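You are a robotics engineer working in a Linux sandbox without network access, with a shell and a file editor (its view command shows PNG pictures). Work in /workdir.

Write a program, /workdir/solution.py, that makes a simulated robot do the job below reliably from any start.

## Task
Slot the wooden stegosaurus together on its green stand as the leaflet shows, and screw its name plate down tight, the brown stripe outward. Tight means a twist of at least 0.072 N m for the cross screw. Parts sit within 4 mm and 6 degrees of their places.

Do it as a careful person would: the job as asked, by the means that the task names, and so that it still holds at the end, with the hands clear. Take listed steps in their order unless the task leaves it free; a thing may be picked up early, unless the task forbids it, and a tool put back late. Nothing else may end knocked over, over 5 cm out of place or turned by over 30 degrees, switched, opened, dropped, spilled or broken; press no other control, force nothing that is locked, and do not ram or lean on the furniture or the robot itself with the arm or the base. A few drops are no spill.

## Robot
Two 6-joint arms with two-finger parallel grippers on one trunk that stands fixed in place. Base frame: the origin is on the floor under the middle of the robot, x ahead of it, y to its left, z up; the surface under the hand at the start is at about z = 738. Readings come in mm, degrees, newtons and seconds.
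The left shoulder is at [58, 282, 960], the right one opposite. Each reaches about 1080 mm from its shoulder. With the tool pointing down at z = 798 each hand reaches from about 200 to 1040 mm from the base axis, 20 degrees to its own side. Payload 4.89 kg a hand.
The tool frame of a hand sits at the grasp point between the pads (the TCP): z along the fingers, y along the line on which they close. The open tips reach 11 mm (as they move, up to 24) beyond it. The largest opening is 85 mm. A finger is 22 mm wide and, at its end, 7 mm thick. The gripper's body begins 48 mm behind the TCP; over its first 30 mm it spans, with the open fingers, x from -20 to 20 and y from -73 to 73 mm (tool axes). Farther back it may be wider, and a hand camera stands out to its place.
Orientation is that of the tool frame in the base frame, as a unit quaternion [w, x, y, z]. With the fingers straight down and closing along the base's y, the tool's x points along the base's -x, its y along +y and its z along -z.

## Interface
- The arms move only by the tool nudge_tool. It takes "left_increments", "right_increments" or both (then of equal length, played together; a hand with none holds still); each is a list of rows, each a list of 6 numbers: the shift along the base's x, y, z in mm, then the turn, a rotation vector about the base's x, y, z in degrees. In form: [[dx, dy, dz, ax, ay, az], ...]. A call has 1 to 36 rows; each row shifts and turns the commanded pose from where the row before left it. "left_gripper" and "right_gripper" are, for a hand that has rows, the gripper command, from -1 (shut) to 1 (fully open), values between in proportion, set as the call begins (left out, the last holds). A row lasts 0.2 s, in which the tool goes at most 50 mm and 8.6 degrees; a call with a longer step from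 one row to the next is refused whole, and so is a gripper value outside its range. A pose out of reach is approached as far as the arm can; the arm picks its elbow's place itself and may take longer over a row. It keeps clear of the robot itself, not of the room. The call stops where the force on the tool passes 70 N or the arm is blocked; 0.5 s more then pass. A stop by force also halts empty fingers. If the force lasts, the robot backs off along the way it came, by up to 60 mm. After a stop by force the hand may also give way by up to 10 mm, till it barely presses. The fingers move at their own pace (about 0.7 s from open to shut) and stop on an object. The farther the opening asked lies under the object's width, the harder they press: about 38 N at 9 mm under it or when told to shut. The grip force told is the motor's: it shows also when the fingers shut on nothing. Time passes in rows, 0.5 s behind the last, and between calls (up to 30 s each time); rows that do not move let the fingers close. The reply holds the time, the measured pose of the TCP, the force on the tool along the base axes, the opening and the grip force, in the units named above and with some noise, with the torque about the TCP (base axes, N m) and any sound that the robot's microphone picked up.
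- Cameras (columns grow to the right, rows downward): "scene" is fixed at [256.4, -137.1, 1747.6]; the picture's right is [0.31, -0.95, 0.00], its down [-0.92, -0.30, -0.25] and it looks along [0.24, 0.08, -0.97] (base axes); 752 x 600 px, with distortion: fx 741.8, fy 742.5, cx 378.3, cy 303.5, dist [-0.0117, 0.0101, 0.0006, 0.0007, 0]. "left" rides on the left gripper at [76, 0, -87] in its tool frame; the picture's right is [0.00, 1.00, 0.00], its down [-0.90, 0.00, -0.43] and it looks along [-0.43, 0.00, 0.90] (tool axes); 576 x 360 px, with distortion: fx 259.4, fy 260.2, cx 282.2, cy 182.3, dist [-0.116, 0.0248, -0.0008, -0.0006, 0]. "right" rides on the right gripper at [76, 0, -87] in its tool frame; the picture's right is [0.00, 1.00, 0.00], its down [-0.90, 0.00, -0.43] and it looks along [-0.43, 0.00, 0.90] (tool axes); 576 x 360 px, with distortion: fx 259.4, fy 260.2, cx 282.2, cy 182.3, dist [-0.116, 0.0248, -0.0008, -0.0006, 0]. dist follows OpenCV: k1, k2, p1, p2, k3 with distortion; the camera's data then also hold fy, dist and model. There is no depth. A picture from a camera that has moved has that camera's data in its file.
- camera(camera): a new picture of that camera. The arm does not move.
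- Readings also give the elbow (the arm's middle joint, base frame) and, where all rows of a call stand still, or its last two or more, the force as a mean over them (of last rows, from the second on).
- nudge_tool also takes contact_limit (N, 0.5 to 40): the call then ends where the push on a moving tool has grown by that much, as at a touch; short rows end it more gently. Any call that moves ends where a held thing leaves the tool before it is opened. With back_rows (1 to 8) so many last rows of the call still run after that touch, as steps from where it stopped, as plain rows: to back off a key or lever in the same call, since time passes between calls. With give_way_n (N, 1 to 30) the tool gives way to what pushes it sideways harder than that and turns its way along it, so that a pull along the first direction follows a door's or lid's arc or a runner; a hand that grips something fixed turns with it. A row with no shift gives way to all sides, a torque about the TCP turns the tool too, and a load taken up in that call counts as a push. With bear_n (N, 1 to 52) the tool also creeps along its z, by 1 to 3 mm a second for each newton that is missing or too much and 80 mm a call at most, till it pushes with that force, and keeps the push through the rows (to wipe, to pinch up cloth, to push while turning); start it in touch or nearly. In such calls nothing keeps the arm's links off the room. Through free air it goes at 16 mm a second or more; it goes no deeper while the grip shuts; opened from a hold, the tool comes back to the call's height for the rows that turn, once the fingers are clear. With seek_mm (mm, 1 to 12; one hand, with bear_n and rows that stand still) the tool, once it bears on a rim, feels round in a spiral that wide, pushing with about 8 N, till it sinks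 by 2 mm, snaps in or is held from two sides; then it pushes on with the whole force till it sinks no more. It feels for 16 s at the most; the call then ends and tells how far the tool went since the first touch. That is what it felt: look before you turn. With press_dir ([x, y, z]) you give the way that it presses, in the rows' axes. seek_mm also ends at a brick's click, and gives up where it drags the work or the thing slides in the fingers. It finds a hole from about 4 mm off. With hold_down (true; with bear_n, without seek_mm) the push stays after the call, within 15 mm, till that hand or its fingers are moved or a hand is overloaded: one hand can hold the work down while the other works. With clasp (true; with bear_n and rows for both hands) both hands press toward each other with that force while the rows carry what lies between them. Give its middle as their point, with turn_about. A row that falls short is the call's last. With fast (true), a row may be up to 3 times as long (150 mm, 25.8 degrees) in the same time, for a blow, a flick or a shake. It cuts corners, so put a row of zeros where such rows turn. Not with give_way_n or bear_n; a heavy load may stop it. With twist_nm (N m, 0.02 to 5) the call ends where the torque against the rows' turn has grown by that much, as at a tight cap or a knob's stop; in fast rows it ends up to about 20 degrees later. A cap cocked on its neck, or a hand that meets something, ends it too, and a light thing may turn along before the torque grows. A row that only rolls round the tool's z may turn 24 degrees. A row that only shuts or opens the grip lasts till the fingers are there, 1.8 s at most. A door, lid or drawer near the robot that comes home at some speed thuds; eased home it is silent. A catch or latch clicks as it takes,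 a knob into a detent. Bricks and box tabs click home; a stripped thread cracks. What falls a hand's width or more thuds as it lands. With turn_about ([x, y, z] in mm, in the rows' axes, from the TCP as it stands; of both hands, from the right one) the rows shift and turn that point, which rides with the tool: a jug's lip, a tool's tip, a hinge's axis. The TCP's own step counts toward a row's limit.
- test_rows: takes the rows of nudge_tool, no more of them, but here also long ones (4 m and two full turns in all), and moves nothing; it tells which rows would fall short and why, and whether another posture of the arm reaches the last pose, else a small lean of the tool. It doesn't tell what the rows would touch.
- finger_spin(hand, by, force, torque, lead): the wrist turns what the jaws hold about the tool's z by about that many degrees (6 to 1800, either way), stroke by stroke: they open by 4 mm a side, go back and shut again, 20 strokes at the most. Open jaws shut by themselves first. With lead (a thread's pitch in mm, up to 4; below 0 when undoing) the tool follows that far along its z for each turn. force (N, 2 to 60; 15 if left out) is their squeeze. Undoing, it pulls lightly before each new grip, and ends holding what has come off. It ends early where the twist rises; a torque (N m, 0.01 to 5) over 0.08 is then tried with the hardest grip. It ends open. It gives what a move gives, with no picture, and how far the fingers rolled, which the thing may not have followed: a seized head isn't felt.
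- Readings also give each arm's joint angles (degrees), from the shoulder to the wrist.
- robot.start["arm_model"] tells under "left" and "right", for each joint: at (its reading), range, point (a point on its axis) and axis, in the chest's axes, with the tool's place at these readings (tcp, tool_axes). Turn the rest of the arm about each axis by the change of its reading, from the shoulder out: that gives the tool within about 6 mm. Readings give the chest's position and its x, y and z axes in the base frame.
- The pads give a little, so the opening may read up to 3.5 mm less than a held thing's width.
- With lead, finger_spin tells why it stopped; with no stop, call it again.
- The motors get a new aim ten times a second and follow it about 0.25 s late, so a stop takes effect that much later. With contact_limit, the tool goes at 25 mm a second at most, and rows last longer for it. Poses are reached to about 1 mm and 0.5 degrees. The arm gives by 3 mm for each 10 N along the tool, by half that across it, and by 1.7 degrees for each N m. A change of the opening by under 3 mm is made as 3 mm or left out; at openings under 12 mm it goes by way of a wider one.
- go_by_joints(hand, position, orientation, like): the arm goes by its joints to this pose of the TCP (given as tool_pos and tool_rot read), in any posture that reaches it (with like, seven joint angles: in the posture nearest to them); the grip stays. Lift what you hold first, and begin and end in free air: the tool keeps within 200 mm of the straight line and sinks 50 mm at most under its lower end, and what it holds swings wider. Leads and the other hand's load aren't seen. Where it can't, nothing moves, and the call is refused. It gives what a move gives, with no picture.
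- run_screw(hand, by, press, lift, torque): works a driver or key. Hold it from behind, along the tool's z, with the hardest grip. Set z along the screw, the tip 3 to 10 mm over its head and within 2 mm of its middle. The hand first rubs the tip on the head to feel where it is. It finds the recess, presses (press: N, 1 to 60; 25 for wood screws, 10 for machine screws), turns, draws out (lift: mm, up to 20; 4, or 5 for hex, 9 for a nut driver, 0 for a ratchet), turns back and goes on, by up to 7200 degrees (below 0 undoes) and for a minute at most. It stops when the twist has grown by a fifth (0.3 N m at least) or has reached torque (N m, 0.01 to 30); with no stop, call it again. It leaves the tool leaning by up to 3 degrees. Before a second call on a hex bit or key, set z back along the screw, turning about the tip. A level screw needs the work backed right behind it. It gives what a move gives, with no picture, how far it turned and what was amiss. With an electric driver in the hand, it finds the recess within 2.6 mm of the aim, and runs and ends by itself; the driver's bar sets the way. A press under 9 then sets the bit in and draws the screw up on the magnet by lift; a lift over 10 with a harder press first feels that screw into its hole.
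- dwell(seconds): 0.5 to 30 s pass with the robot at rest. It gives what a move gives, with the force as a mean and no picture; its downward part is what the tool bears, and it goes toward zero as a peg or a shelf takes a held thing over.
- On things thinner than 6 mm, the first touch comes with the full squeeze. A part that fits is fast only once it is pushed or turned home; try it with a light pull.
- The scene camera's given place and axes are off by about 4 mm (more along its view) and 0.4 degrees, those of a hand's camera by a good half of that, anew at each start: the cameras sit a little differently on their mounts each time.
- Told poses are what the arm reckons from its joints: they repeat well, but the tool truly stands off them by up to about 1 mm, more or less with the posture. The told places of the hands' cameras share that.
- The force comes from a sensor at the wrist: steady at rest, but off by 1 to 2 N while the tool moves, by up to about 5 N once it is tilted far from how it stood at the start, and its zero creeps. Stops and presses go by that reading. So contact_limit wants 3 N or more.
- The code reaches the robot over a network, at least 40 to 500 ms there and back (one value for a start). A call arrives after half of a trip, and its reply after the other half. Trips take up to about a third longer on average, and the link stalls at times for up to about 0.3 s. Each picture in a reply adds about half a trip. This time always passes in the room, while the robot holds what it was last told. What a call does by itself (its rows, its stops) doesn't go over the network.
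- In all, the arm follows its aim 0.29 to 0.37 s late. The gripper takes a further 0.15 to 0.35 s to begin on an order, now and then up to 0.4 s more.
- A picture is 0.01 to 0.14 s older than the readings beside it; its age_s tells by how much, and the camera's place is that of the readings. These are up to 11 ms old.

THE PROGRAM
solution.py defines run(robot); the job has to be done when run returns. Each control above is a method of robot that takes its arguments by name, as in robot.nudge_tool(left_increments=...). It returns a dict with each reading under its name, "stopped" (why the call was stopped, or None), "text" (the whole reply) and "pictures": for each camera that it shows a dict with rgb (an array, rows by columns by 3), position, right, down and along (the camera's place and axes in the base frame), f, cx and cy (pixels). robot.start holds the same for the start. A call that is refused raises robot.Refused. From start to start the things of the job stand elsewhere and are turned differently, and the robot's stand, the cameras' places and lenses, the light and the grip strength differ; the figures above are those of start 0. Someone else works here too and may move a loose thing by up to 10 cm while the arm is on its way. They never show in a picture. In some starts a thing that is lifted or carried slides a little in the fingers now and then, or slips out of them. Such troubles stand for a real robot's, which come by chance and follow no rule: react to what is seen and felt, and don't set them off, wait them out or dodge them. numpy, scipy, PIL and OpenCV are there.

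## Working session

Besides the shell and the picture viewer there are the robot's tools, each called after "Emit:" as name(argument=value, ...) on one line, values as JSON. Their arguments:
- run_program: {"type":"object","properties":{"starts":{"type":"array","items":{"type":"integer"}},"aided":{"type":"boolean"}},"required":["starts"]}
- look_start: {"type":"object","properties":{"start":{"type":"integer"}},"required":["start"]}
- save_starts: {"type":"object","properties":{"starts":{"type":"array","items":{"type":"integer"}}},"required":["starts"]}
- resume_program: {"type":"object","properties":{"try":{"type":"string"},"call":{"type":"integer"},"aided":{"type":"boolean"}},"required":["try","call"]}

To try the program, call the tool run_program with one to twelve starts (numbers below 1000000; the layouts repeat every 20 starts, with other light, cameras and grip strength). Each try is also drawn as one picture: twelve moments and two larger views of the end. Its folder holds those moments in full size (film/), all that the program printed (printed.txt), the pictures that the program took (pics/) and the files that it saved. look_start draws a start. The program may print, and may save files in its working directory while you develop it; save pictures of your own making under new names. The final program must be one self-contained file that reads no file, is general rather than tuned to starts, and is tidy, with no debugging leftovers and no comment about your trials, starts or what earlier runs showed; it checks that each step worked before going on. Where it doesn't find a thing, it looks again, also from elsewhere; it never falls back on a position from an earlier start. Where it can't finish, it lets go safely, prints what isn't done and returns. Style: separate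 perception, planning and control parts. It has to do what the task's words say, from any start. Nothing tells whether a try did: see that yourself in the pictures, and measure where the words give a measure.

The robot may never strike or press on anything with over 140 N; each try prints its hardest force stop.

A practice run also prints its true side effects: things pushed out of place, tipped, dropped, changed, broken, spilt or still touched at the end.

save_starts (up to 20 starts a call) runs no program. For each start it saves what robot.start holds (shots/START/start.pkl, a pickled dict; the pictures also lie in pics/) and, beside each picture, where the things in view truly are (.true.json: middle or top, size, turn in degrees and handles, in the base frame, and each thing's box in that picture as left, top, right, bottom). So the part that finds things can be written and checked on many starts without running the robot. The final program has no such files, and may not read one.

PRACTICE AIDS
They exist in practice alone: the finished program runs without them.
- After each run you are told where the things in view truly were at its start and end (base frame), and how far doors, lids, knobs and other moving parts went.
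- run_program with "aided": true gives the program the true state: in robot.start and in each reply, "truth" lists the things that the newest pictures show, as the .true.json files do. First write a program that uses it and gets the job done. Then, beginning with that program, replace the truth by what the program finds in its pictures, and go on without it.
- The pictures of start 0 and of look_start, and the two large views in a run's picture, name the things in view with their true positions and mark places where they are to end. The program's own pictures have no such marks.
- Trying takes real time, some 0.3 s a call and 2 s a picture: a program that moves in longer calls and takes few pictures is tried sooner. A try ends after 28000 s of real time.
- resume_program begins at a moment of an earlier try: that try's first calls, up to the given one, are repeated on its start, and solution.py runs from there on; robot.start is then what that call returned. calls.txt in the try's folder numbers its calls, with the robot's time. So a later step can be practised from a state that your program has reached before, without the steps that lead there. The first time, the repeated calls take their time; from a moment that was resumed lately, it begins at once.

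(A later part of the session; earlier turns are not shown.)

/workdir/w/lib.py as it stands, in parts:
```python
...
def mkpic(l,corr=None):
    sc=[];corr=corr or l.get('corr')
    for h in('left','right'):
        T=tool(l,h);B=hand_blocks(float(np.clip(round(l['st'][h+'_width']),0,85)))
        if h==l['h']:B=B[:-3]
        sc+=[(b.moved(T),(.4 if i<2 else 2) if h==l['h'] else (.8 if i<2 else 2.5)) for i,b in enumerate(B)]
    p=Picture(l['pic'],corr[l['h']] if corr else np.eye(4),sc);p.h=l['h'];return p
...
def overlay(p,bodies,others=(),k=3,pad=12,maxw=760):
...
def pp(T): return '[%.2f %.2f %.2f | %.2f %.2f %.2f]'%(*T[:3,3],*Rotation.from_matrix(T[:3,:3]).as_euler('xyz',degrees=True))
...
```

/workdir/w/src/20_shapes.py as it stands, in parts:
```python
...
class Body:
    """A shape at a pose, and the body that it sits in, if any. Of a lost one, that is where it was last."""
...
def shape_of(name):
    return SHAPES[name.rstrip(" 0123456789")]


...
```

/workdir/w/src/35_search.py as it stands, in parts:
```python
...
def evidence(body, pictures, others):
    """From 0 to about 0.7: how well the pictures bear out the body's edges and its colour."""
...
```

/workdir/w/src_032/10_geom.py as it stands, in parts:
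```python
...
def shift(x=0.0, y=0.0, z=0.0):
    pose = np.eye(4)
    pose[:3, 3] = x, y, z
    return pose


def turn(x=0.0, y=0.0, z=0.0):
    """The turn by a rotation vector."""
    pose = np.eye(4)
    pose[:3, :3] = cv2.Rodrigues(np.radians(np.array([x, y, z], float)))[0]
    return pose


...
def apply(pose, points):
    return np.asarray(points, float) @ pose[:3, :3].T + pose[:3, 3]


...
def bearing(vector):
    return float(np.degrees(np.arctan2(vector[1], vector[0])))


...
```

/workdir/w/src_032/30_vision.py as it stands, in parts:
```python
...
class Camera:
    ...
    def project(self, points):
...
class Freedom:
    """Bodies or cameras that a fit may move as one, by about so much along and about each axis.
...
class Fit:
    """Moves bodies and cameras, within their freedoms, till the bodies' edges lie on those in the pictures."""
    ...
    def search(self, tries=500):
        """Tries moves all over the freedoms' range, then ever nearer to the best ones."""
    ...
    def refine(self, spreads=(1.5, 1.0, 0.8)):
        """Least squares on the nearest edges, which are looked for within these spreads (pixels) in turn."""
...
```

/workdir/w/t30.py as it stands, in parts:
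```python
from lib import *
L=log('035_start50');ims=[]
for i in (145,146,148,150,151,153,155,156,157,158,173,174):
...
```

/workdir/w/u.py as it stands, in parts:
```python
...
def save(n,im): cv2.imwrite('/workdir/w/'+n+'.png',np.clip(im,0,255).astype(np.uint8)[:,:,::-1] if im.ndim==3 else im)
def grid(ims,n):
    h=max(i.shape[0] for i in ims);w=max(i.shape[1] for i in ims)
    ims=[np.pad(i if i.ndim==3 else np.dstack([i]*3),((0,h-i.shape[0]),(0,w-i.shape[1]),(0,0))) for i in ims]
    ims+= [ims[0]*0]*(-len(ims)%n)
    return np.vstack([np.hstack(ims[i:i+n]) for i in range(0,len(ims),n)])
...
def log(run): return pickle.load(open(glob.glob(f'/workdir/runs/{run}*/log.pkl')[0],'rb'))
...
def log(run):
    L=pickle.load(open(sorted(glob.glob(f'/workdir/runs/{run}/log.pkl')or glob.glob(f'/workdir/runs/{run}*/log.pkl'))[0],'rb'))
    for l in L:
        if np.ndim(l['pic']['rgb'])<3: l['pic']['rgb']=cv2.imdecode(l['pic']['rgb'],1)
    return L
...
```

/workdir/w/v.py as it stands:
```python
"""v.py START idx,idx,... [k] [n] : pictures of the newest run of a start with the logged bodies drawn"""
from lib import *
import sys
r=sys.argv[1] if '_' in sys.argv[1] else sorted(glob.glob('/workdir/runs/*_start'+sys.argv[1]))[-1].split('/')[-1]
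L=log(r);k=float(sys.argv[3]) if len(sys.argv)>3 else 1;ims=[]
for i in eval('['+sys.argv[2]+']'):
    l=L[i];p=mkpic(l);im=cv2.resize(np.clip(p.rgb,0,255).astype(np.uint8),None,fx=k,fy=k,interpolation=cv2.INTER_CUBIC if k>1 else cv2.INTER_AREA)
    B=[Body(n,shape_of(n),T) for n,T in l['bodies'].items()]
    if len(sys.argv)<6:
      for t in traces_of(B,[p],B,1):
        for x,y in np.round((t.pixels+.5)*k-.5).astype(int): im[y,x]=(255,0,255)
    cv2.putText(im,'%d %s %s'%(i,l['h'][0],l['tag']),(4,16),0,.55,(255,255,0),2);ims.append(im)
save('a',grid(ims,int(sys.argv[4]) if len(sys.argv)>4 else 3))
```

```bash
cd /workdir/w; sed -n '/^def refit/,$p' src/35_search.py
```

```text
def refit(body, pictures, world):
    """Fits a body anew near where it was, first along with what it sits in, and gives the evidence for it."""
    others, level = world.besides(), inverse(body.pose) @ shift(*body.middle)
    sway = 90 / body.shape.radius
    together = Freedom(dict.fromkeys([body, *world.group(body.root)]), (1.5, 1.5, 0.3, 0, 0, sway), level)
    Fit(list(dict.fromkeys([body, body.root])), pictures, [together], others).search().refine()
    Fit([body], pictures, [Freedom([body], (0.7, 0.7, 0.3, 0.5, 0.5, sway / 3), level)], others).refine()
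    return evidence(body, pictures, others)


def find_screw(name, place, pictures, others):
    """The screw that lies at about this place, if close pictures show one."""
    guesses = [lying_screw(place, yaw) for yaw in range(0, 360, 30)]
    screw, score = likeliest(name, guesses, pictures, others, (2, 2, 0.3, 0, 0, 10))
    note("screw", place, score, screw and screw.pose) #DEV
    return screw if score > 0.3 else None


def fit_hold(hand, pictures, world):
    """Finds how far the load has slid and turned between the pads, and gives the freedom that it has left there."""
    load, others, gripped = hand.load, world.besides(), hand.pose @ hand.gripped
    pads = inverse(hand.gripped) @ shift(z=finger_reach(hand.opening) - 6)
    cant, trials = 3 if load.name.startswith("screw") else 0, []
    for scale in (0.5, 1.5, 4) if load.shape.colour else (0.5,):
        load.pose = gripped
        slide = Freedom([load], scale * np.array([2, 0, 2, cant, 4, 0]), pads)
        Fit([load], pictures, [slide], others).search().search().refine()
        trials.append((evidence(load, pictures, others) - 0.015 * scale, load.pose))
        if trials[-1][0] > CLEAR:
            break
    load.pose = max(trials, key=lambda trial: trial[0])[1]
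    if not is_near(load.pose, gripped, 2.5, 3):
        hand.gripped = inverse(hand.pose) @ load.pose
    return Freedom([load], (1, 0.3, 1, 0.5 + cant, 2, 0.5), pads)


def fit_root(root, own, watching, world):
    """Fits a body that stands on the table, as a hand's own pictures have it; gives the freedoms left."""
    pictures, group, others = own + watching, world.group(root), world.besides()
    height = resting_poses(root.name, world.table, False)[0][2, 3]
    world.move(root, frame([*root.pose[:2, 3], height], UP, root.pose[:3, 1]))
    for scale in (1, 2.5):
        Fit([root], pictures, [Freedom(group, scale * np.array([2, 2, 0.3, 0, 0, 1]))], others).search().refine((1.5,))
        if evidence(root, pictures, others) > SURE:
            break
    freedoms = [Freedom(group, (1.5, 1.5, 1, 0.2, 0.2, 0.7))] + [Freedom([p], (1, 1, 1, 0.3, 0.3, 0.3)) for p in watching]
    Fit([root], pictures, freedoms, others).refine((2, 1.2))
    return freedoms


def fit_play(part, pictures, world):
    """Fits a part within the play that it has in its seat, be it home or not, and gives that freedom."""
    seat, group, others = SEATS[part.name], world.group(part), world.besides()
    play, home = Freedom(group, seat.play, shift(z=seat.joint)), seat.nearest(world, part)
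    starts = [home, part.pose] + [raised(home, height) for height in np.arange(3, seat.bite + 1, 3)]
    if part.name == "backbone":
        starts += [home @ about((side * SLOT_X, 0, seat.joint), turn(y=side * angle)) for angle in (1.5, 3, 5) for side in (1, -1)]
    trials = []
    for pose in starts:
        world.move(part, pose)
        Fit([part], pictures, [play], others).search().refine((1.2,))
        trials.append((evidence(part, pictures, others) - 0.025 * bool(trials), part.pose))
        if trials[-1][0] > CLEAR:
            break
    world.move(part, max(trials, key=lambda trial: trial[0])[1])
    return play


def sight_in(hand, own, watching, root, loose, world):
    """Fits what the hand holds, the body that it is bound for and some loose parts on that, all in one."""
    freedoms = fit_root(root, own, watching, world)
    freedoms.append(fit_hold(hand, own + watching, world))
    freedoms += [fit_play(part, own + watching, world) for part in loose]
    Fit([hand.load, root, *loose], own + watching, freedoms, world.besides()).refine((1.2, 0.8, 0.7))
    note("  sighted", inverse(hand.pose @ hand.hold) @ hand.load.pose, np.array([evidence(b, [p], world.besides()) for b in (hand.load, root, *loose) for p in own + watching]), *[inverse(SEATS[b.name].nearest(world, b)) @ b.pose for b in loose]) #DEV
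    hand.hold = inverse(hand.pose) @ hand.load.pose


def follow_sway(backbone, before, after, world):
    """Moves the backbone as two pictures from one place show it to have swayed or sunk under a push."""
    group, start, fitted = world.group(backbone), backbone.pose, []
    if SEATS["backbone"].height(world, backbone) > 2:
        fit_play(backbone, [after], world)
        return
    for picture in (before, after):
        for _ in range(2):
            Fit([backbone], [picture], [Freedom(group, (1.6, 0.6, 0, 0, 0, 0))], world.besides()).search().refine()
        fitted.append(backbone.pose)
    world.move(backbone, start @ inverse(fitted[0]) @ fitted[1])
    note("  swayed", inverse(start) @ fitted[0], inverse(start) @ backbone.pose) #DEV


def sight_offer(giver, own, taking, world):
    """Fits what a hand offers, along with its finger tips, as the picture of the hand that is to take it has them."""
    load, tips = giver.load, Body("tips", finger_tips(giver.opening), giver.pose)
    taking.screens = [(block, margin) for block, margin in taking.screens if block.distance(tips.cloud).min() > margin]
    slide = fit_hold(giver, [own], world)
    stand_off = Freedom([tips, load, own], (1, 1, 1, 0.3, 0.3, 0.3))
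    Fit([tips, load], [taking], [stand_off], world.besides()).search().refine((1.5,))
    Fit([tips, load], [own, taking], [slide, stand_off], world.besides()).refine()
    note("  offered", inverse(giver.pose) @ tips.pose, inverse(tips.pose @ giver.hold) @ load.pose, np.array([evidence(b, [p], world.besides()) for b, p in ((load, own), (load, taking), (tips, taking))])) #DEV
```

```bash
cd /workdir/w; python v.py 035_start43 "20,21,22,23,24,28" 1 3; sed -n '/^c60 /,/^c94 /p' ../runs/035_start43/calls.log | cut -c1-230
```

```text
c60 nudge_tool right {'right_increments': [0.6, -0.5, -12.1, 0.2, 0.0, -0.2, 4], 'contact_limit': 4.0} [622.9, 57.2, 809.4] [-0.8, -0.1, 0.8] [0.01, -0.09, 0.0] 34.7 None None
c61 nudge_tool right {'right_increments': [-0.1, 0.0, -27.6, -0.0, 0.0, -0.0, 11], 'contact_limit': 4.0} [622.3, 56.7, 781.0] [-0.1, 0.2, 0.6] [-0.02, 0.01, 0.0] 34.7 None None
c62 nudge_tool right {'right_increments': [0.0, 0.0, 0.0, 0.0, 0.0, 0.0, 1], 'right_gripper': -1.0} [622.3, 56.7, 781.1] [-0.1, 0.2, 0.6] [-0.02, 0.02, 0.0] 22.1 None None
c63 nudge_tool right {'right_increments': [-0.0, -0.5, 15.7, 0.1, -0.0, 0.1, 5]} [622.2, 56.6, 796.1] [-0.4, 0.2, -0.6] [-0.03, -0.06, -0.02] 22.1 None None
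c64 nudge_tool right {'right_increments': [-0.1, -0.1, 23.2, 0.0, 0.0, 0.0, 4]} [622.2, 56.6, 819.5] [-0.2, 0.4, -0.6] [-0.04, -0.01, -0.02] 22.1 None None
c65 nudge_tool right {'right_increments': [109.0, -98.5, 2.1, -0.2, -0.0, 7.3, 5]} [731.4, -42.2, 821.5] [-0.8, 0.1, -0.2] [-0.02, -0.08, -0.01] 22.1 None None
c67 nudge_tool right {'right_increments': [0.1, 0.4, -42.9, 1.9, 0.4, 0.0, 23], 'contact_limit': 4.0} [731.8, -41.9, 778.7] [0.0, 0.1, 0.8] [-0.01, 0.0, 0.0] 22.1 stopped in row 23 (right hand): the force on the tool changed by as
c69 dwell right {'seconds': 0.8} [731.8, -42.0, 778.7] [-0.1, 0.0, 0.6] [0.0, 0.01, 0.0] 22.1 None None
c70 nudge_tool right {'right_increments': [-0.2, 0.4, -2.7, 0.1, -0.0, 0.2, 3], 'contact_limit': 4.0} [731.9, -41.9, 778.4] [-1.2, 0.1, 4.1] [-0.15, -0.07, -0.04] 22.1 None None
c71 nudge_tool right {'right_increments': [-0.0, 0.0, -5.0, 0.0, 0.0, 0.0, 10], 'contact_limit': 3.0} [732.1, -41.5, 777.4] [-0.3, 0.0, 1.1] [-0.02, -0.03, 0.0] 22.1 stopped in row 4 (right hand): the force on the tool changed by 
c72 nudge_tool right {'right_increments': [0.0, 0.0, 1.8, 0.0, 0.0, 0.0, 1]} [731.1, -41.5, 779.1] [-0.5, 0.1, 0.2] [-0.01, -0.06, 0.0] 22.1 None None
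c73 dwell right {'seconds': 0.8} [731.2, -41.5, 779.0] [-0.2, 0.0, -0.1] [0.01, -0.01, 0.0] 22.1 None None
c74 nudge_tool right {'right_increments': [-0.1, 0.1, 0.7, 0.1, -0.0, 0.1, 1], 'contact_limit': 4.0} [731.2, -41.7, 779.0] [-0.1, -0.2, 0.0] [0.03, 0.0, 0.0] 22.1 None None
c76 dwell right {'seconds': 0.8} [731.2, -41.6, 778.9] [-0.1, 0.0, -0.1] [0.0, 0.0, 0.0] 22.1 None None
c77 nudge_tool right {'right_increments': [0.2, -0.4, -3.1, 0.7, 0.2, -0.2, 3], 'contact_limit': 4.0} [731.3, -41.6, 777.8] [-0.1, -0.1, 0.5] [0.0, 0.0, 0.0] 22.1 stopped in row 3 (right hand): the force on the tool changed by as 
c78 nudge_tool right {'right_increments': [0.1, -0.2, -6.6, 0.3, 0.1, -0.0, 12], 'contact_limit': 3.0} [731.3, -41.5, 777.7] [0.1, 0.2, 0.3] [-0.01, 0.01, -0.01] 22.1 stopped in row 4 (right hand): the force on the tool changed by
c79 nudge_tool right {'right_increments': [0.0, 0.0, 1.4, 0.0, 0.0, 0.0, 1]} [731.4, -41.8, 779.1] [-0.1, -0.2, 0.1] [0.03, 0.0, -0.01] 22.1 None None
c80 dwell right {'seconds': 0.8} [731.4, -41.7, 779.0] [-0.4, 0.0, -0.2] [0.01, -0.05, -0.02] 22.1 None None
c81 nudge_tool right {'right_increments': [0.1, -0.1, 0.0, 0.2, 0.0, 0.1, 1], 'contact_limit': 4.0} [731.4, -41.7, 779.0] [-0.3, -0.2, 0.0] [0.03, -0.02, -0.01] 22.1 None None
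c83 dwell right {'seconds': 0.8} [731.4, -41.7, 779.0] [-0.4, -0.2, 0.2] [0.03, -0.03, -0.01] 22.1 None None
c84 nudge_tool right {'right_increments': [0.2, -1.3, -2.6, 0.9, 0.1, -0.0, 3], 'contact_limit': 4.0} [731.2, -42.1, 778.8] [-0.4, -0.1, 0.3] [0.02, -0.04, -0.01] 22.1 stopped in row 3 (right hand): the force on the tool changed b
c85 nudge_tool right {'right_increments': [0.5, -1.0, -7.4, -0.1, 0.0, -0.3, 14], 'contact_limit': 3.0} [731.3, -42.1, 778.7] [-0.4, 0.1, 0.5] [0.0, -0.07, 0.0] 22.1 stopped in row 4 (right hand): the force on the tool changed by 
c86 nudge_tool right {'right_increments': [0.0, 0.0, 0.8, 0.0, 0.0, 0.0, 1]} [731.3, -41.9, 779.4] [-0.1, -0.2, -0.1] [0.02, -0.01, -0.01] 22.1 None None
c87 dwell right {'seconds': 0.8} [731.3, -41.9, 779.2] [0.0, -0.3, 0.1] [0.04, 0.0, -0.01] 22.1 None None
c88 nudge_tool right {'right_increments': [0.1, 0.1, 29.7, 0.0, 0.0, -0.0, 9], 'contact_limit': 15.0} [731.0, -41.9, 809.0] [-0.3, 0.0, -0.5] [0.0, -0.04, -0.02] 22.1 None None
c89 nudge_tool right {'right_increments': [-95.5, 196.1, -7.2, -5.8, 6.5, -219.7, 29]} [635.7, 154.3, 799.9] [-0.1, -0.3, 0.3] [0.04, -0.02, 0.0] 22.1 None None
c90 nudge_tool right {'right_increments': [0.1, -0.1, -34.0, -0.3, -0.2, -0.0, 8], 'contact_limit': 4.0} [636.4, 154.3, 765.8] [-0.3, 0.0, 0.6] [-0.01, -0.03, 0.0] 22.1 None None
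c91 nudge_tool right {'right_increments': [-0.2, -0.0, -19.0, -0.0, 0.1, -0.0, 20], 'contact_limit': 3.0} [636.1, 154.3, 762.6] [-0.3, 0.1, 1.2] [-0.03, 0.01, 0.0] 22.1 stopped in row 7 (right hand): the force on the tool changed 
c92 nudge_tool right {'right_increments': [0.0, 0.0, 0.0, 0.0, 0.0, 0.0, 1], 'right_gripper': -0.1741176470588235} [636.1, 154.3, 762.6] [0.0, 0.1, 0.5] [-0.02, 0.01, 0.0] 34.7 None None
c93 nudge_tool right {'right_increments': [0.1, 0.1, 39.8, 0.1, -0.2, -0.0, 5]} [636.1, 154.3, 802.1] [-0.2, -0.6, -0.6] [0.08, -0.02, -0.03] 34.7 None None
c94 nudge_tool right {'right_increments': [0.0, 0.0, 0.0, 0.0, 0.0, 0.0, 1], 'right_gripper': 0.12235294117647055} [636.1, 154.3, 802.1] [0.0, -0.4, -0.5] [0.05, 0.0, -0.03] 48.1 None None
```

View /workdir/w/a.png

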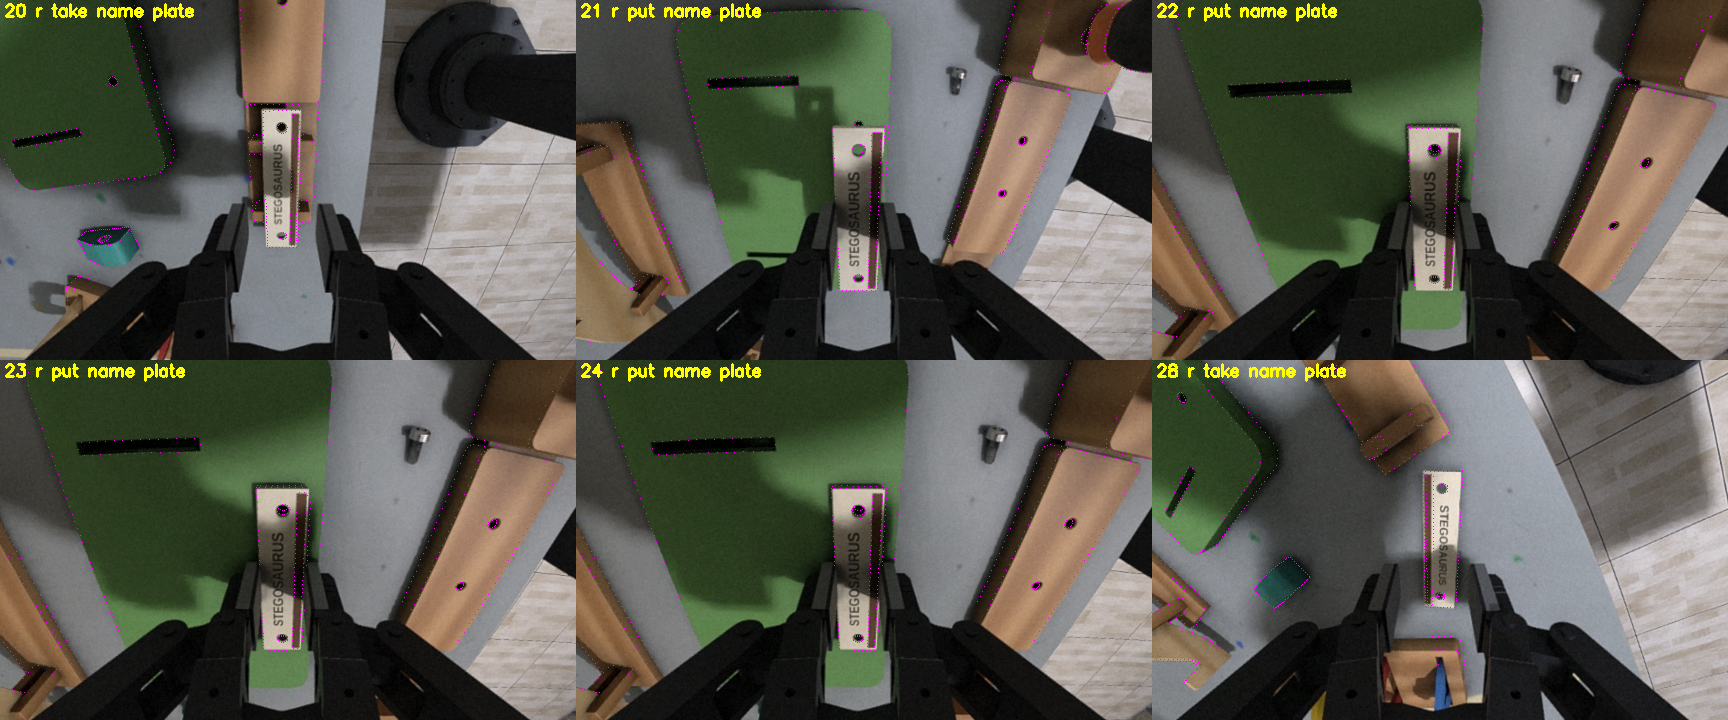

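```bash
cd /workdir/w; for s in 21 43 44 45 50; do echo == $s; grep -E ' (touch [0-9]|calib|stand )' ../runs/035_start$s/out.txt | head -9 | cut -c1-200; grep -E 'sighted|laid' ../runs/035_start$s/out.txt | head -3 | cut -c1-150; done; grep -n "def finger_reach" -A6 src/*.py; grep -n "def resting_poses" -A28 src/*.py; grep -n "def calibrate" -A28 src/*.py
```

```text
== 21
   9.2 c5 p1 stand 0.69 [546.35 64.51 743.95 | 0.00 0.00 -83.02]
  26.1 c15 p6 calibrated [544.74 63.32 749.19 | 0.00 0.00 -82.85] [-2.86 -2.72 -4.47 | -0.29 0.20 -0.09] [0.67 0.61 0.65 0.65 0.66 0.65]
  34.1 c19 p6 touch 749.87 749.19 True [-0.6 -0.2  0.5]
  37.4 c21 p6 calibrated [544.76 63.26 749.87 | 0.00 0.00 -82.80] [-3.09 -2.85 -5.19 | -0.38 0.25 -0.11] [0.69 0.6  0.63 0.65 0.66 0.65]
  53.5 c32 p11 stand 0.69 [544.10 58.97 748.39 | 0.00 0.00 -82.71]
  70.3 c42 p16 calibrated [544.71 63.55 749.77 | 0.00 0.00 -82.63] [1.62 0.16 0.28 | -0.10 0.36 0.01] [0.68 0.56 0.65 0.61 0.59 0.6 ]
  78.8 c46 p16 touch 749.77 749.77 True [ 0.  -0.6  0.7]
  82.1 c48 p16 calibrated [544.68 63.63 749.77 | 0.00 0.00 -82.60] [1.46 0.08 0.26 | -0.11 0.40 -0.01] [0.68 0.56 0.65 0.61 0.58 0.59]
  91.4 c56 p20 find fittings stand 0.48 [431.85 -6.85 734.59 | 0.00 0.00 -74.50]
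 140.2 c67 p22   sighted [2.52 -0.15 -4.42 | -0.04 -3.19 -0.14] [0.34 0.64]
 145.1 c69 p23   sighted [-0.91 0.14 0.53 | 0.03 0.19 0.04] [0.35 0.65]
 150.9 c72 p23    laid [0.17 -0.03 -1.59 | -0.04 0.17 -0.17] [-0.7 -0.6  1.1]
== 43
   8.7 c5 p1 stand 0.69 [770.72 -36.25 748.48 | 0.00 0.00 -80.15]
  25.7 c15 p6 calibrated [772.65 -33.04 752.32 | 0.00 0.00 -80.37] [1.28 1.43 0.06 | -0.21 0.17 0.22] [0.68 0.65 0.67 0.67 0.69 0.71]
  34.3 c19 p6 touch 751.17 752.32 True [-0.5  0.5  1. ]
  37.8 c21 p6 calibrated [772.65 -33.00 751.17 | 0.00 0.00 -80.37] [1.17 0.95 1.05 | -0.20 0.19 0.22] [0.68 0.64 0.66 0.67 0.67 0.71]
  55.1 c32 p11 stand 0.70 [771.30 -33.47 750.32 | 0.00 0.00 -80.62]
  72.2 c42 p16 calibrated [773.48 -34.07 753.59 | 0.00 0.00 -80.38] [-0.96 2.29 -0.87 | -0.11 0.03 -0.06] [0.69 0.62 0.7  0.65 0.66 0.63]
  80.5 c46 p16 touch 752.47 753.59 True [ 0.4 -0.2  0.4]
  84.2 c48 p16 calibrated [773.50 -34.03 752.47 | 0.00 0.00 -80.42] [-1.03 1.62 0.01 | -0.14 0.04 -0.02] [0.69 0.6  0.7  0.65 0.65 0.64]
  94.5 c56 p20 find fittings stand 0.47 [625.51 -38.32 735.94 | 0.00 0.00 -87.57]
 139.0 c66 p22   sighted [1.22 -0.01 2.93 | 0.00 -1.90 -0.05] [0.59 0.65]
 144.8 c68 p23   sighted [0.19 -0.07 -0.21 | 0.01 -0.14 -0.13] [0.6  0.61]
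 149.4 c71 p23    laid [0.43 0.72 3.20 | -0.06 -0.16 -0.31] [-0.3  0.   1.1]
== 44
   8.5 c5 p1 stand 0.75 [610.21 -15.66 746.21 | 0.00 0.00 -102.95]
  25.7 c15 p6 calibrated [611.11 -15.59 747.60 | 0.00 0.00 -103.11] [0.11 0.33 -0.29 | -0.11 -0.02 0.07] [0.75 0.59 0.68 0.63 0.67 0.74]
  33.6 c19 p6 touch 747.07 747.60 True [-0.2 -0.1  0.6]
  37.1 c21 p6 calibrated [611.14 -15.53 747.07 | 0.00 0.00 -103.12] [0.02 -0.06 0.18 | -0.14 -0.01 0.08] [0.75 0.59 0.68 0.63 0.66 0.73]
  54.1 c32 p11 stand 0.72 [610.89 -13.85 748.05 | 0.00 0.00 -103.14]
  71.2 c42 p16 calibrated [611.39 -15.87 747.66 | 0.00 0.00 -103.20] [-1.69 -1.82 1.81 | -0.26 -0.06 -0.05] [0.73 0.7  0.71 0.72 0.69 0.7 ]
  78.8 c46 p16 touch 747.27 747.66 True [-0.6 -0.3  1.1]
  82.3 c48 p16 calibrated [611.40 -15.85 747.27 | 0.00 0.00 -103.21] [-1.77 -2.21 2.16 | -0.30 -0.05 -0.03] [0.72 0.7  0.71 0.72 0.69 0.71]
  91.4 c56 p20 find fittings stand 0.52 [460.49 -31.55 731.10 | 0.00 0.00 -109.35]
 136.6 c66 p22   sighted [0.15 -0.39 0.10 | -0.09 0.26 0.10] [0.59 0.65]
 142.2 c68 p23   sighted [0.30 0.40 1.11 | 0.08 -1.15 -0.16] [0.66 0.62]
 146.8 c71 p23    laid [0.69 0.51 1.69 | 0.11 -0.18 -0.13] [ 0.2 -0.1  0.1]
== 45
   8.3 c5 p1 stand 0.72 [733.85 -125.04 743.96 | 0.00 0.00 -70.41]
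  26.8 c15 p6 calibrated [734.04 -124.61 747.50 | 0.00 0.00 -70.41] [0.03 -0.27 -2.86 | -0.24 0.04 0.07] [0.72 0.71 0.69 0.71 0.72 0.75]
  35.6 c19 p6 touch 748.17 747.50 True [-0.3 -0.3  1.3]
  39.3 c21 p6 calibrated [734.05 -124.66 748.17 | 0.00 0.00 -70.46] [0.02 -0.05 -3.49 | -0.26 0.03 0.12] [0.72 0.7  0.69 0.72 0.71 0.74]
  57.0 c32 p11 stand 0.69 [734.68 -125.29 746.38 | 0.00 0.00 -70.25]
  75.5 c42 p16 calibrated [733.70 -125.30 746.84 | 0.00 0.00 -70.42] [-0.36 -0.82 -0.08 | 0.01 0.02 0.13] [0.7  0.6  0.67 0.64 0.62 0.63]
  84.0 c46 p16 touch 747.97 746.84 True [ 0.4 -0.5  0.5]
  87.6 c48 p16 calibrated [733.70 -125.37 747.97 | 0.00 0.00 -70.42] [-0.40 -0.16 -1.00 | 0.04 0.01 0.14] [0.7  0.57 0.67 0.64 0.63 0.63]
  98.6 c56 p20 find fittings stand 0.44 [601.26 -151.57 732.14 | 0.00 0.00 -86.22]
 148.7 c67 p22   sighted [-1.43 -0.09 10.04 | -0.01 -5.64 -0.05] [0.31 0.66]
 154.6 c69 p23   sighted [1.43 -0.08 -7.59 | 0.07 4.30 -0.10] [0.56 0.66]
 160.1 c72 p23    laid [-0.14 -0.22 2.26 | -0.03 0.41 0.05] [ 0.3 -0.2  0.6]
== 50
   8.0 c5 p1 stand 0.68 [692.79 -64.84 757.16 | 0.00 0.00 89.78]
  24.8 c15 p6 calibrated [695.64 -63.11 756.36 | 0.00 0.00 89.50] [0.07 0.11 1.99 | -0.29 0.16 0.24] [0.69 0.58 0.62 0.62 0.58 0.64]
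  33.1 c19 p6 touch 754.87 756.36 True [-0.1 -1.3  0.3]
  36.5 c21 p6 calibrated [695.68 -63.10 754.87 | 0.00 0.00 89.47] [-0.13 -0.90 3.10 | -0.37 0.18 0.29] [0.69 0.57 0.62 0.62 0.57 0.64]
  53.1 c32 p11 stand 0.71 [695.97 -61.17 749.92 | 0.00 0.00 89.89]
  69.9 c42 p16 calibrated [695.83 -61.94 754.76 | 0.00 0.00 89.87] [-2.23 -0.36 -3.10 | -0.20 0.17 -0.06] [0.72 0.62 0.69 0.67 0.68 0.68]
  78.4 c46 p16 touch 754.57 754.76 True [-0.2  0.6  0.3]
  81.9 c48 p16 calibrated [695.83 -61.92 754.57 | 0.00 0.00 89.88] [-2.43 -0.58 -2.97 | -0.23 0.21 -0.05] [0.72 0.61 0.69 0.66 0.68 0.68]
  90.9 c56 p20 find fittings stand 0.43 [563.21 -102.30 738.95 | 0.00 0.00 -99.40]
 139.8 c66 p22   sighted [0.71 0.03 0.66 | -0.01 -0.66 0.13] [0.51 0.61]
 145.3 c68 p23   sighted [-1.01 0.17 -0.63 | 0.01 -0.73 0.20] [0.64 0.65]
 150.4 c71 p23    laid [0.08 -0.17 1.46 | -0.16 -0.03 -0.04] [-0.2 -0.1  0. ]
src/20_shapes.py:333:def finger_reach(opening):
src/20_shapes.py-334-    """How far the finger tips stand beyond the TCP: they swing forward as they close."""
src/20_shapes.py-335-    return float(np.sqrt(57.5 ** 2 - (opening / 2 - 5.6) ** 2) - 33.0)
src/20_shapes.py-336-
src/20_shapes.py-337-
src/20_shapes.py-338-def bar(start, end, width, depth):
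src/20_shapes.py-339-    """A block from one point to another, that wide along x and that deep across."""
src/35_search.py:229:def resting_poses(name, level, fallen):
src/35_search.py-230-    """The poses, but for place and yaw, in which a thing is set out on the table, or lies on a level after a fall."""
src/35_search.py-231-    if not fallen:
src/35_search.py-232-        heights = {"stand": STAND_HEIGHT, "backbone": REST_FLOOR, "screwdriver": DRIVER_FLOOR, "name plate": PLATE_SHELF}
src/35_search.py-233-        return [shift(z=level + heights.get(name, RACK_FLOOR * (name in RACKED)))]
src/35_search.py-234-    turns = {"backbone": [turn(x=90), turn(x=-90)], "head": [turn(x=angle) for angle in (0, 90, -90, 180)] + [turn(y=90)],
src/35_search.py-235-             "screwdriver": [turn(y=80)], "name plate": [turn()]}.get(name, [turn(y=90)])
src/35_search.py-236-    return [shift(z=level - apply(pose, shape_of(name).points)[:, 2].min()) @ pose for pose in turns]
src/35_search.py-237-
src/35_search.py-238-
src/35_search.py-239-def hints(name, world):
src/35_search.py-240-    """Where a thing is likely to be, given its seat and the holders and the held things that are known."""
src/35_search.py-241-    def slots(rack):
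src/35_search.py-242-        return RACK_PITCH * (np.arange(len(RACKS[rack])) - (len(RACKS[rack]) - 1) / 2)
src/35_search.py-243-
src/35_search.py-244-    offsets = {}
src/35_search.py-245-    if name in RACKS:
src/35_search.py-246-        offsets = {part: [shift(x, 0, -RACK_FLOOR) for x in slots(name)] for part in RACKS[name]}
src/35_search.py-247-    elif name in RACKED:
src/35_search.py-248-        offsets = {rack: [shift(x, 0, RACK_FLOOR) for x in slots(rack)] for rack in RACKS}
src/35_search.py-249-    elif name == "backbone rest":
src/35_search.py-250-        offsets = {"backbone": [shift(z=-REST_FLOOR)]}
src/35_search.py-251-    elif name == "fittings stand":
src/35_search.py-252-        offsets = {"screwdriver": [turn(z=yaw) @ shift(-DRIVER_X, 0, -DRIVER_FLOOR) for yaw in range(0, 360, 8)]}
src/35_search.py-253-    elif name == "name plate":
src/35_search.py-254-        offsets = {"fittings stand": [shift(PLATE_X, 0, PLATE_SHELF) @ turn(z=yaw) for yaw in (0, 180)]}
src/35_search.py-255-    if name in SEATS and SEATS[name].is_ready(world):
src/35_search.py-256-        offsets[SEATS[name].base] = [raised(SEATS[name].pose, share * SEATS[name].bite) for share in (0, 0.5, 1)]
src/35_search.py-257-    return [world.bodies[other].pose @ offset for other in offsets if other in world.bodies for offset in offsets[other]]
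src/35_search.py:294:def calibrate(stand, pictures, height_spread):
src/35_search.py-295-    """Fits the stand and the mount of the camera that took the pictures; gives the mount's correction, or None."""
src/35_search.py-296-    mount = Freedom(pictures, (2, 2, 3, 0.3, 0.3, 0.3), separately=True)
src/35_search.py-297-    fit = Fit([stand], pictures, [Freedom([stand], (3, 3, height_spread, 0, 0, 2)), mount]).search().refine((4, 3, 2, 1.5, 1))
src/35_search.py-298-    turned = Body("stand", stand.shape, stand.pose @ turn(z=180))
src/35_search.py-299-    if agreement(turned, pictures) > agreement(stand, pictures):
src/35_search.py-300-        stand.pose = turned.pose
src/35_search.py-301-    fit.refine((1, 0.8, 0.8))
src/35_search.py-302-    note("calibrated", stand.pose, inverse(pictures[0].told) @ pictures[0].pose, np.array([agreement(stand, [p]) for p in pictures])) #DEV
src/35_search.py-303-    if min(agreement(stand, [picture]) for picture in pictures) < LIKELY:
src/35_search.py-304-        return None
src/35_search.py-305-    return inverse(pictures[0].told) @ pictures[0].pose
src/35_search.py-306-
src/35_search.py-307-
src/35_search.py-308-def refit(body, pictures, world):
src/35_search.py-309-    """Fits a body anew near where it was, first along with what it sits in, and gives the evidence for it."""
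src/35_search.py-310-    others, level = world.besides(), inverse(body.pose) @ shift(*body.middle)
src/35_search.py-311-    sway = 90 / body.shape.radius
src/35_search.py-312-    together = Freedom(dict.fromkeys([body, *world.group(body.root)]), (1.5, 1.5, 0.3, 0, 0, sway), level)
src/35_search.py-313-    Fit(list(dict.fromkeys([body, body.root])), pictures, [together], others).search().refine()
src/35_search.py-314-    Fit([body], pictures, [Freedom([body], (0.7, 0.7, 0.3, 0.5, 0.5, sway / 3), level)], others).refine()
src/35_search.py-315-    return evidence(body, pictures, others)
src/35_search.py-316-
src/35_search.py-317-
src/35_search.py-318-def find_screw(name, place, pictures, others):
src/35_search.py-319-    """The screw that lies at about this place, if close pictures show one."""
src/35_search.py-320-    guesses = [lying_screw(place, yaw) for yaw in range(0, 360, 30)]
src/35_search.py-321-    screw, score = likeliest(name, guesses, pictures, others, (2, 2, 0.3, 0, 0, 10))
src/35_search.py-322-    note("screw", place, score, screw and screw.pose) #DEV
```

```bash
cd /workdir/w; grep -n "PLATE" src/20_shapes.py; grep -n "def name_plate" -A14 src/20_shapes.py; sed -n '/^def find(/,/^def calibrate/p' src/35_search.py; python - <<'E'
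from lib import *
L=log('035_start43')
print([t for t in L[28]['truth'] if 'plate' in t['name']])
ims=[]
for i in (28,22):
    l=L[i];p=mkpic(l);b=Body('name plate',shape_of('name plate'),l['bodies']['name plate'])
    ims.append(overlay(p,[b],k=5,maxw=900))
    if i==28:
        b.pose=shift(*b.pose[:2,3],l['table'])@turn(z=bearing(b.pose[:3,0]))
        Fit([b],[p],[Freedom([b],(1,1,0,0,0,1))],[b]).search().refine()
        print(pp(b.pose),evidence(b,[p],[b]))
        ims.append(overlay(p,[b],k=5,maxw=900))
save('a',grid(ims,3))
E
```

```text
239:HOLE_X, HOLE_Y, PLATE_HEIGHT, STRIPE_Y = 38.0, -43.0, 4.0, 7.5
250:    shape = Shape("cream").prism(rectangle(96, 22), 0, PLATE_HEIGHT, holes=[circle(6, x) for x in (-HOLE_X, HOLE_X)])
251:    return shape.mark(rectangle(92, 4, 0, -STRIPE_Y), PLATE_HEIGHT).done()
275:RACK_PITCH, RACK_FLOOR, REST_FLOOR, PLATE_X, PLATE_SHELF = 46.0, 4.0, 12.0, -96.6, 20.0
def find(name, chart, world, fallen=False):
    """The body of that name, if the chart's pictures show it."""
    shape, others = shape_of(name), world.besides(*world.group(world.bodies[name]) if name in world.bodies else ())
    guesses = sorted(hints(name, world), key=lambda pose: -chart.fill(shape, pose))
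    best, most = likeliest(name, distinct(shape, guesses[:16])[:6], chart.pictures, others)
    levels = [(world.table, False)] + [(world.table, True), (world.table + STAND_HEIGHT, True)] * fallen
    for level, lying in levels:
        for rest in resting_poses(name, level, lying):
            if most < SURE:
                spread = (3, 3, 4, 7, 7, 5) if lying else (3, 3, 0.5, 0, 0, 4)
                body, score = likeliest(name, distinct(shape, chart.guesses(shape, rest, 8))[:5], chart.pictures, others, spread)
                best, most = (body, score) if score > most else (best, most)
    if name == "screwdriver" and best:
        best, most = likeliest(name, [best.pose @ turn(z=yaw) for yaw in range(0, 180, 15)], chart.pictures, others)
    note("find", name, most, best and best.pose) #DEV
    if most < LIKELY:
        return None
    if name == "name plate":
        best.pose = right_way_round(best, chart.pictures, others)
    return best


def find_stand(picture, near, table):
    """The stand in a picture from a camera that isn't calibrated yet, over a table of uncertain height."""
    guesses = Chart([picture], near, 300).guesses(SHAPES["stand"], shift(z=table + STAND_HEIGHT), 4)
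    stand, _ = likeliest("stand", guesses, [picture], [], (4, 4, 12, 0, 0, 3))
    if stand:
        stand, score = likeliest("stand", [stand.pose, stand.pose @ turn(z=180)], [picture], [], (3, 3, 6, 0, 0, 2))
        note("stand", score, stand.pose) #DEV
        if score > LIKELY:
            return stand
    return None


def calibrate(stand, pictures, height_spread):
[{'name': 'name plate', 'centre': [636.0, 154.0, 739.0], 'size': [96.0, 22.0, 4.0], 'yaw': 60.0, 'tilt': 0, 'foot_top_z': [737.0, 741.0]}]
[636.50 153.90 736.47 | 0.00 0.00 60.06] 0.652713398862101
```

View /workdir/w/a.png

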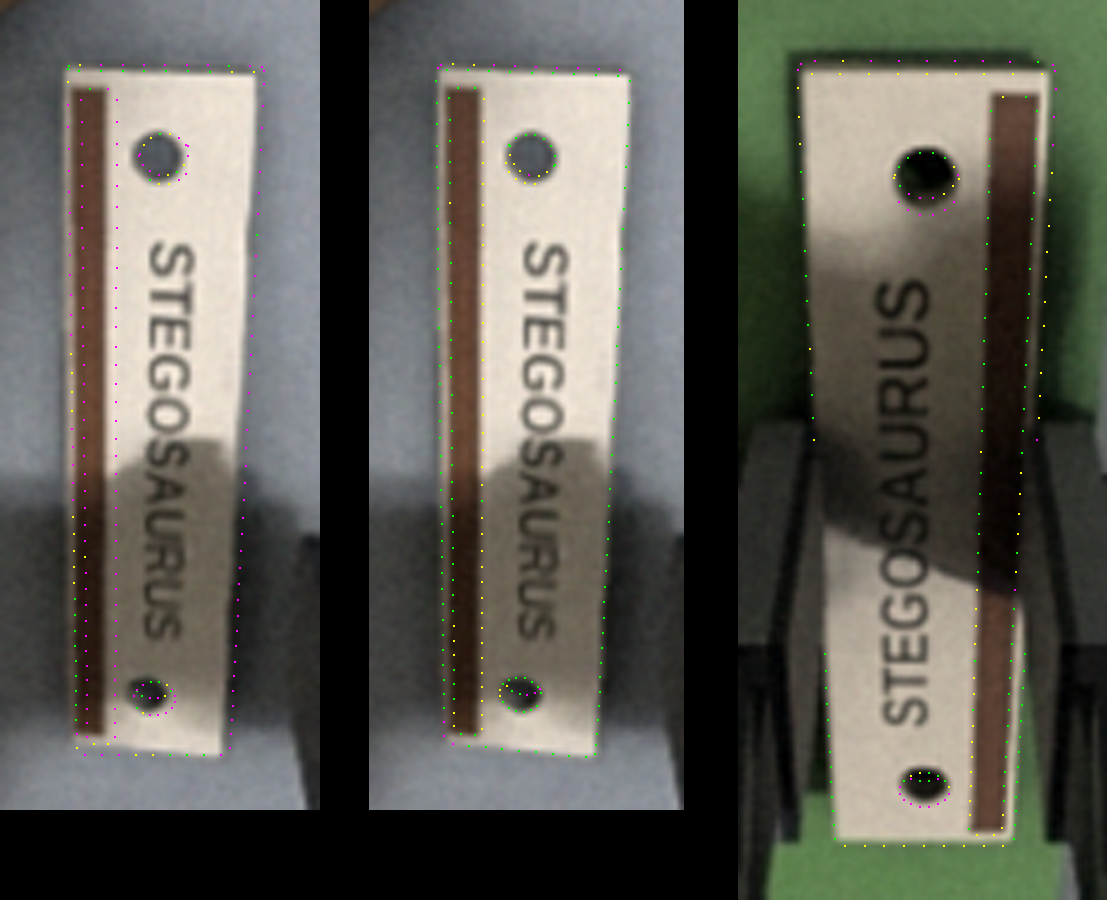

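```bash
cd /workdir/w; sed -n '/^class Shape/,/^def rectangle/p' src/20_shapes.py | head -120; sed -n '236,256p' src/20_shapes.py
```

```text
class Shape:
    """A rigid thing: blocks that fill it, and samples along its edges to match with pictures."""

    def __init__(self, colour=None, spacing=2.5):
        self.colour, self.spacing = colour, spacing
        self.blocks, self._samples = [], []

    def edge(self, pose, start, end, left, right, sharp=True, tinted=True):
        """An edge between two faces with these normals; one that isn't sharp shows only in outline."""
        start, end = np.asarray(start, float), np.asarray(end, float)
        count = max(1, round(float(norm(end - start)) / self.spacing))
        axes = np.array([unit(end - start), left, right]) @ pose[:3, :3].T
        for i in range(count):
            point = apply(pose, start + (end - start) * (i + 0.5) / count)
            self._samples.append(np.r_[point, axes.ravel(), sharp, tinted])

    def prism(self, outline, bottom, top, pose=np.eye(4), holes=()):
        loops = [counterclockwise(outline)] + [counterclockwise(hole)[::-1] for hole in holes]
        self.blocks.append(Block(pose, [*loops[0].min(0), bottom], [*loops[0].max(0), top], loops))
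        for loop in loops:
            ahead = np.roll(loop, -1, 0)
            normals = unit(np.c_[(ahead - loop)[:, ::-1] * (1, -1), np.zeros(len(loop))])
            for a, b, normal, before in zip(loop, ahead, normals, np.roll(normals, 1, 0)):
                self.edge(pose, [*a, top], [*b, top], UP, normal)
                self.edge(pose, [*a, bottom], [*b, bottom], -UP, normal)
                if np.cross(before, normal)[2] > 0:
                    self.edge(pose, [*a, bottom], [*a, top], before, normal, before @ normal < 0.7)
        return self

    def turned(self, section, profile, tinted=lambda z: True):
        """A smooth body round the z axis: its section, scaled by each (z, scale) of the profile."""
        rings = np.array([np.c_[section * scale, np.full(len(section), z)] for z, scale in profile])
        ahead = np.roll(rings, -1, 1)
        sides = unit(np.cross(ahead[:-1] - rings[:-1], rings[1:] - rings[:-1]))
        faces = np.concatenate([np.broadcast_to(-UP, sides[:1].shape), sides, np.broadcast_to(UP, sides[:1].shape)])
        for i, j in np.ndindex(rings.shape[:2]):
            z = profile[i][0]
            sharp = faces[i, j] @ faces[i + 1, j] < 0.5 or tinted(z - 0.1) != tinted(z + 0.1)
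            self.edge(np.eye(4), rings[i, j], ahead[i, j], faces[i, j], faces[i + 1, j], sharp, tinted(z))
            if i < len(sides):
                self.edge(np.eye(4), rings[i, j], rings[i + 1, j], sides[i, j - 1], sides[i, j], False, tinted(z + 0.1))
        for (bottom, a), (top, b) in zip(profile, profile[1:]):
            if top > bottom + 0.5:
                inner = section * min(a, b)
                self.blocks.append(Block(np.eye(4), [*inner.min(0), bottom], [*inner.max(0), top], [inner]))
        return self

    def mark(self, outline, z, pose=np.eye(4)):
        """An outline that is drawn on a face, or the rim of a blind hole in it."""
        for a, b in zip(outline, np.roll(outline, -1, 0)):
            self.edge(pose, [*a, z], [*b, z], UP, UP)
        return self

    def done(self):
        samples = np.array(self._samples)
        self.points, self.tangents, self.left, self.right = np.split(samples[:, :12], 4, axis=1)
        self.sharp, self.tinted = samples[:, 12] > 0, samples[:, 13] > 0
        self.box = Block(np.eye(4), self.points.min(0), self.points.max(0))
        self.middle = (self.box.low + self.box.high) / 2
        self.radius = float(norm(self.points - self.middle).max())
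        self.faces = np.vstack([block.skin(max(2.0, self.radius / 12)) for block in self.blocks])
        cloud = np.vstack([self.points, self.faces])
        self.cloud = cloud[np.unique(np.round(cloud / 4), axis=0, return_index=True)[1]]
        return self


class Body:
    """A shape at a pose, and the body that it sits in, if any. Of a lost one, that is where it was last."""

    def __init__(self, name, shape, pose):
        self.name, self.shape, self.pose, self.base, self.lost = name, shape, pose, None, False

    @property
    def root(self):
        return self.base.root if self.base else self

    @property
    def middle(self):
        return apply(self.pose, self.shape.middle)

    @property
    def cloud(self):
        return apply(self.pose, self.shape.cloud)


def notch(mouth, depth):
    """One side of a notch, from its mouth to its end."""
    half = NOTCH_WIDTH / 2
    return [(half + 1.2, mouth), (half, mouth + np.sign(depth) * 2.5), (half, mouth + depth)]


def flat_part(colour, half_outline):
    return Shape(colour).prism(mirrored(half_outline), -BOARD / 2, BOARD / 2, ACROSS).done()


def leg_shape(height):
    return flat_part("ply", [(0, height - 28), (8, height - 32), (13, 30), (13, 0), (27, 0), (27, 16), (24, 30),
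                             (27, height - 24), (22, height - 7), (12, height), *notch(height, -NOTCH_DEPTH)])


def rib_shape(colour, half, arch, height):
    waist = arch + 23
    return flat_part(colour, [(3, height), (15, waist + 0.4 * (height - waist)), (9, waist), (0.58 * half, arch + 17),
                              (half - 3, arch + 3), (half, 0.55 * arch), (half, 0), (half - 9, 0),
                              (half - 12, 0.7 * arch), (7, arch), *notch(arch, NOTCH_DEPTH)])


BACK_LINE = {-121: 22.5, -110: 26, -90: 42, -64: 59, -32: 72.7, 0: 79, 32: 79.6, 64: 72.5, 96: 59.3, 130: 44.6, 162: 31}
BELLY_LINE = {-135: 0, -110: 2.5, -90: 8, -64: 15.6, -32: 27.5, 0: 33.5, 32: 34.5, 64: 32.4, 96: 25, 130: 16.6, 162: 22}
NECK_X, NECK_TOP, SOCKET_X, SOCKET_DEPTH = -128.0, 41.0, 11.5, 10.0


def backbone_shape():
    def notched(line, places, depth):
        outline = []
        for x, z in line.items():
            if x not in places:
                outline.append((x, z))
                continue
            for side in (-1, 1):

STAND_LENGTH, STAND_WIDTH, STAND_HEIGHT = 200.0, 122.0, 16.0
SLOT_X, SLOT_Y, SLOT_DEPTH = 64.0, 19.0, 12.0
HOLE_X, HOLE_Y, PLATE_HEIGHT, STRIPE_Y = 38.0, -43.0, 4.0, 7.5


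def stand_shape():
    shape = Shape("green", 4.0).prism(rectangle(STAND_LENGTH, STAND_WIDTH, radius=13), -STAND_HEIGHT, 0)
    for side in (-1, 1):
        shape.mark(rectangle(5.5, 55, side * SLOT_X, SLOT_Y), 0).mark(circle(5.5, side * HOLE_X, HOLE_Y), 0)
    return shape.done()


def plate_shape():
    shape = Shape("cream").prism(rectangle(96, 22), 0, PLATE_HEIGHT, holes=[circle(6, x) for x in (-HOLE_X, HOLE_X)])
    return shape.mark(rectangle(92, 4, 0, -STRIPE_Y), PLATE_HEIGHT).done()


SCREW_LENGTH, SHANK_LENGTH, SCREW_HEAD, THREAD_DEPTH, THREAD_PITCH = 16.0, 12.0, 9.0, 5.0, 0.8
DRIVER_LENGTH = 96.0
```

```bash
cd /workdir/w; python - <<'E'
from lib import *
ims=[]
for r,i in (('035_start21',23),('035_start44',23),('035_start45',23),('035_start50',23)):
    L=log(r);l=L[i];p=mkpic(l);T=L[i+1]['bodies']['name plate']
    res=.1
    A,B=np.meshgrid(np.arange(-52,52,res),np.arange(13,-13,-res))
    im=np.clip(cv2.remap(p.rgb,np.float32(p.project(apply(T,np.dstack([A,B,A*0+4])))),None,cv2.INTER_CUBIC),0,255).astype(np.uint8)
    g=np.log(im.mean(2)+8)
    def edges(prof,co):
        d=np.abs(np.gradient(cv2.GaussianBlur(prof[None],(0,0),2)[0]))
        return [round(float(co[k]),1) for k in range(1,len(d)-1) if d[k]>d[k-1] and d[k]>=d[k+1] and d[k]>.25*d.max()]
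    g=im.mean(2)
    print(r,'y',edges(g[:,(A[0]>30)&(A[0]<34)].mean(1),B[:,0]),edges(g[:,(A[0]<-30)&(A[0]>-34)].mean(1),B[:,0]),'x stripe',edges(g[(B[:,0]<-7)&(B[:,0]>-9)].mean(0),A[0]),'x',[e for e in edges(g[np.abs(B[:,0])<.6].mean(0),A[0]) if abs(e)>32])
    ims.append(im)
save('a',grid(ims,1))
E
```

```text
035_start21 y [11.1, -5.5, -9.7, -11.1] [11.0, -5.6, -9.8, -10.9] x stripe [-48.5, -46.5, 45.7, 47.9] x [-48.6, -41.3, -35.8, 34.8, 35.5, 40.1, 47.7]
035_start44 y [11.1, -5.8, -10.0, -10.9] [12.7, 11.2, -5.6, -9.6, -11.0] x stripe [-47.2, -45.7, 46.6, 48.5] x [-47.3, -40.1, -34.6, 35.8, 41.4, 48.5]
035_start45 y [11.4, -5.5, -9.7, -11.0] [12.5, 11.0, -5.7, -9.9, -11.1] x stripe [-48.3, -46.6, 45.6, 47.5] x [-48.3, -41.3, -35.8, 34.9, 40.5, 47.4]
035_start50 y [11.1, -5.8, -9.8, -10.9, -12.5] [11.3, -5.8, -9.8, -11.0, -12.5] x stripe [-47.6, -45.2, 46.5, 48.5] x [-47.4, -40.3, -34.8, 35.9, 41.3, 48.6]
```

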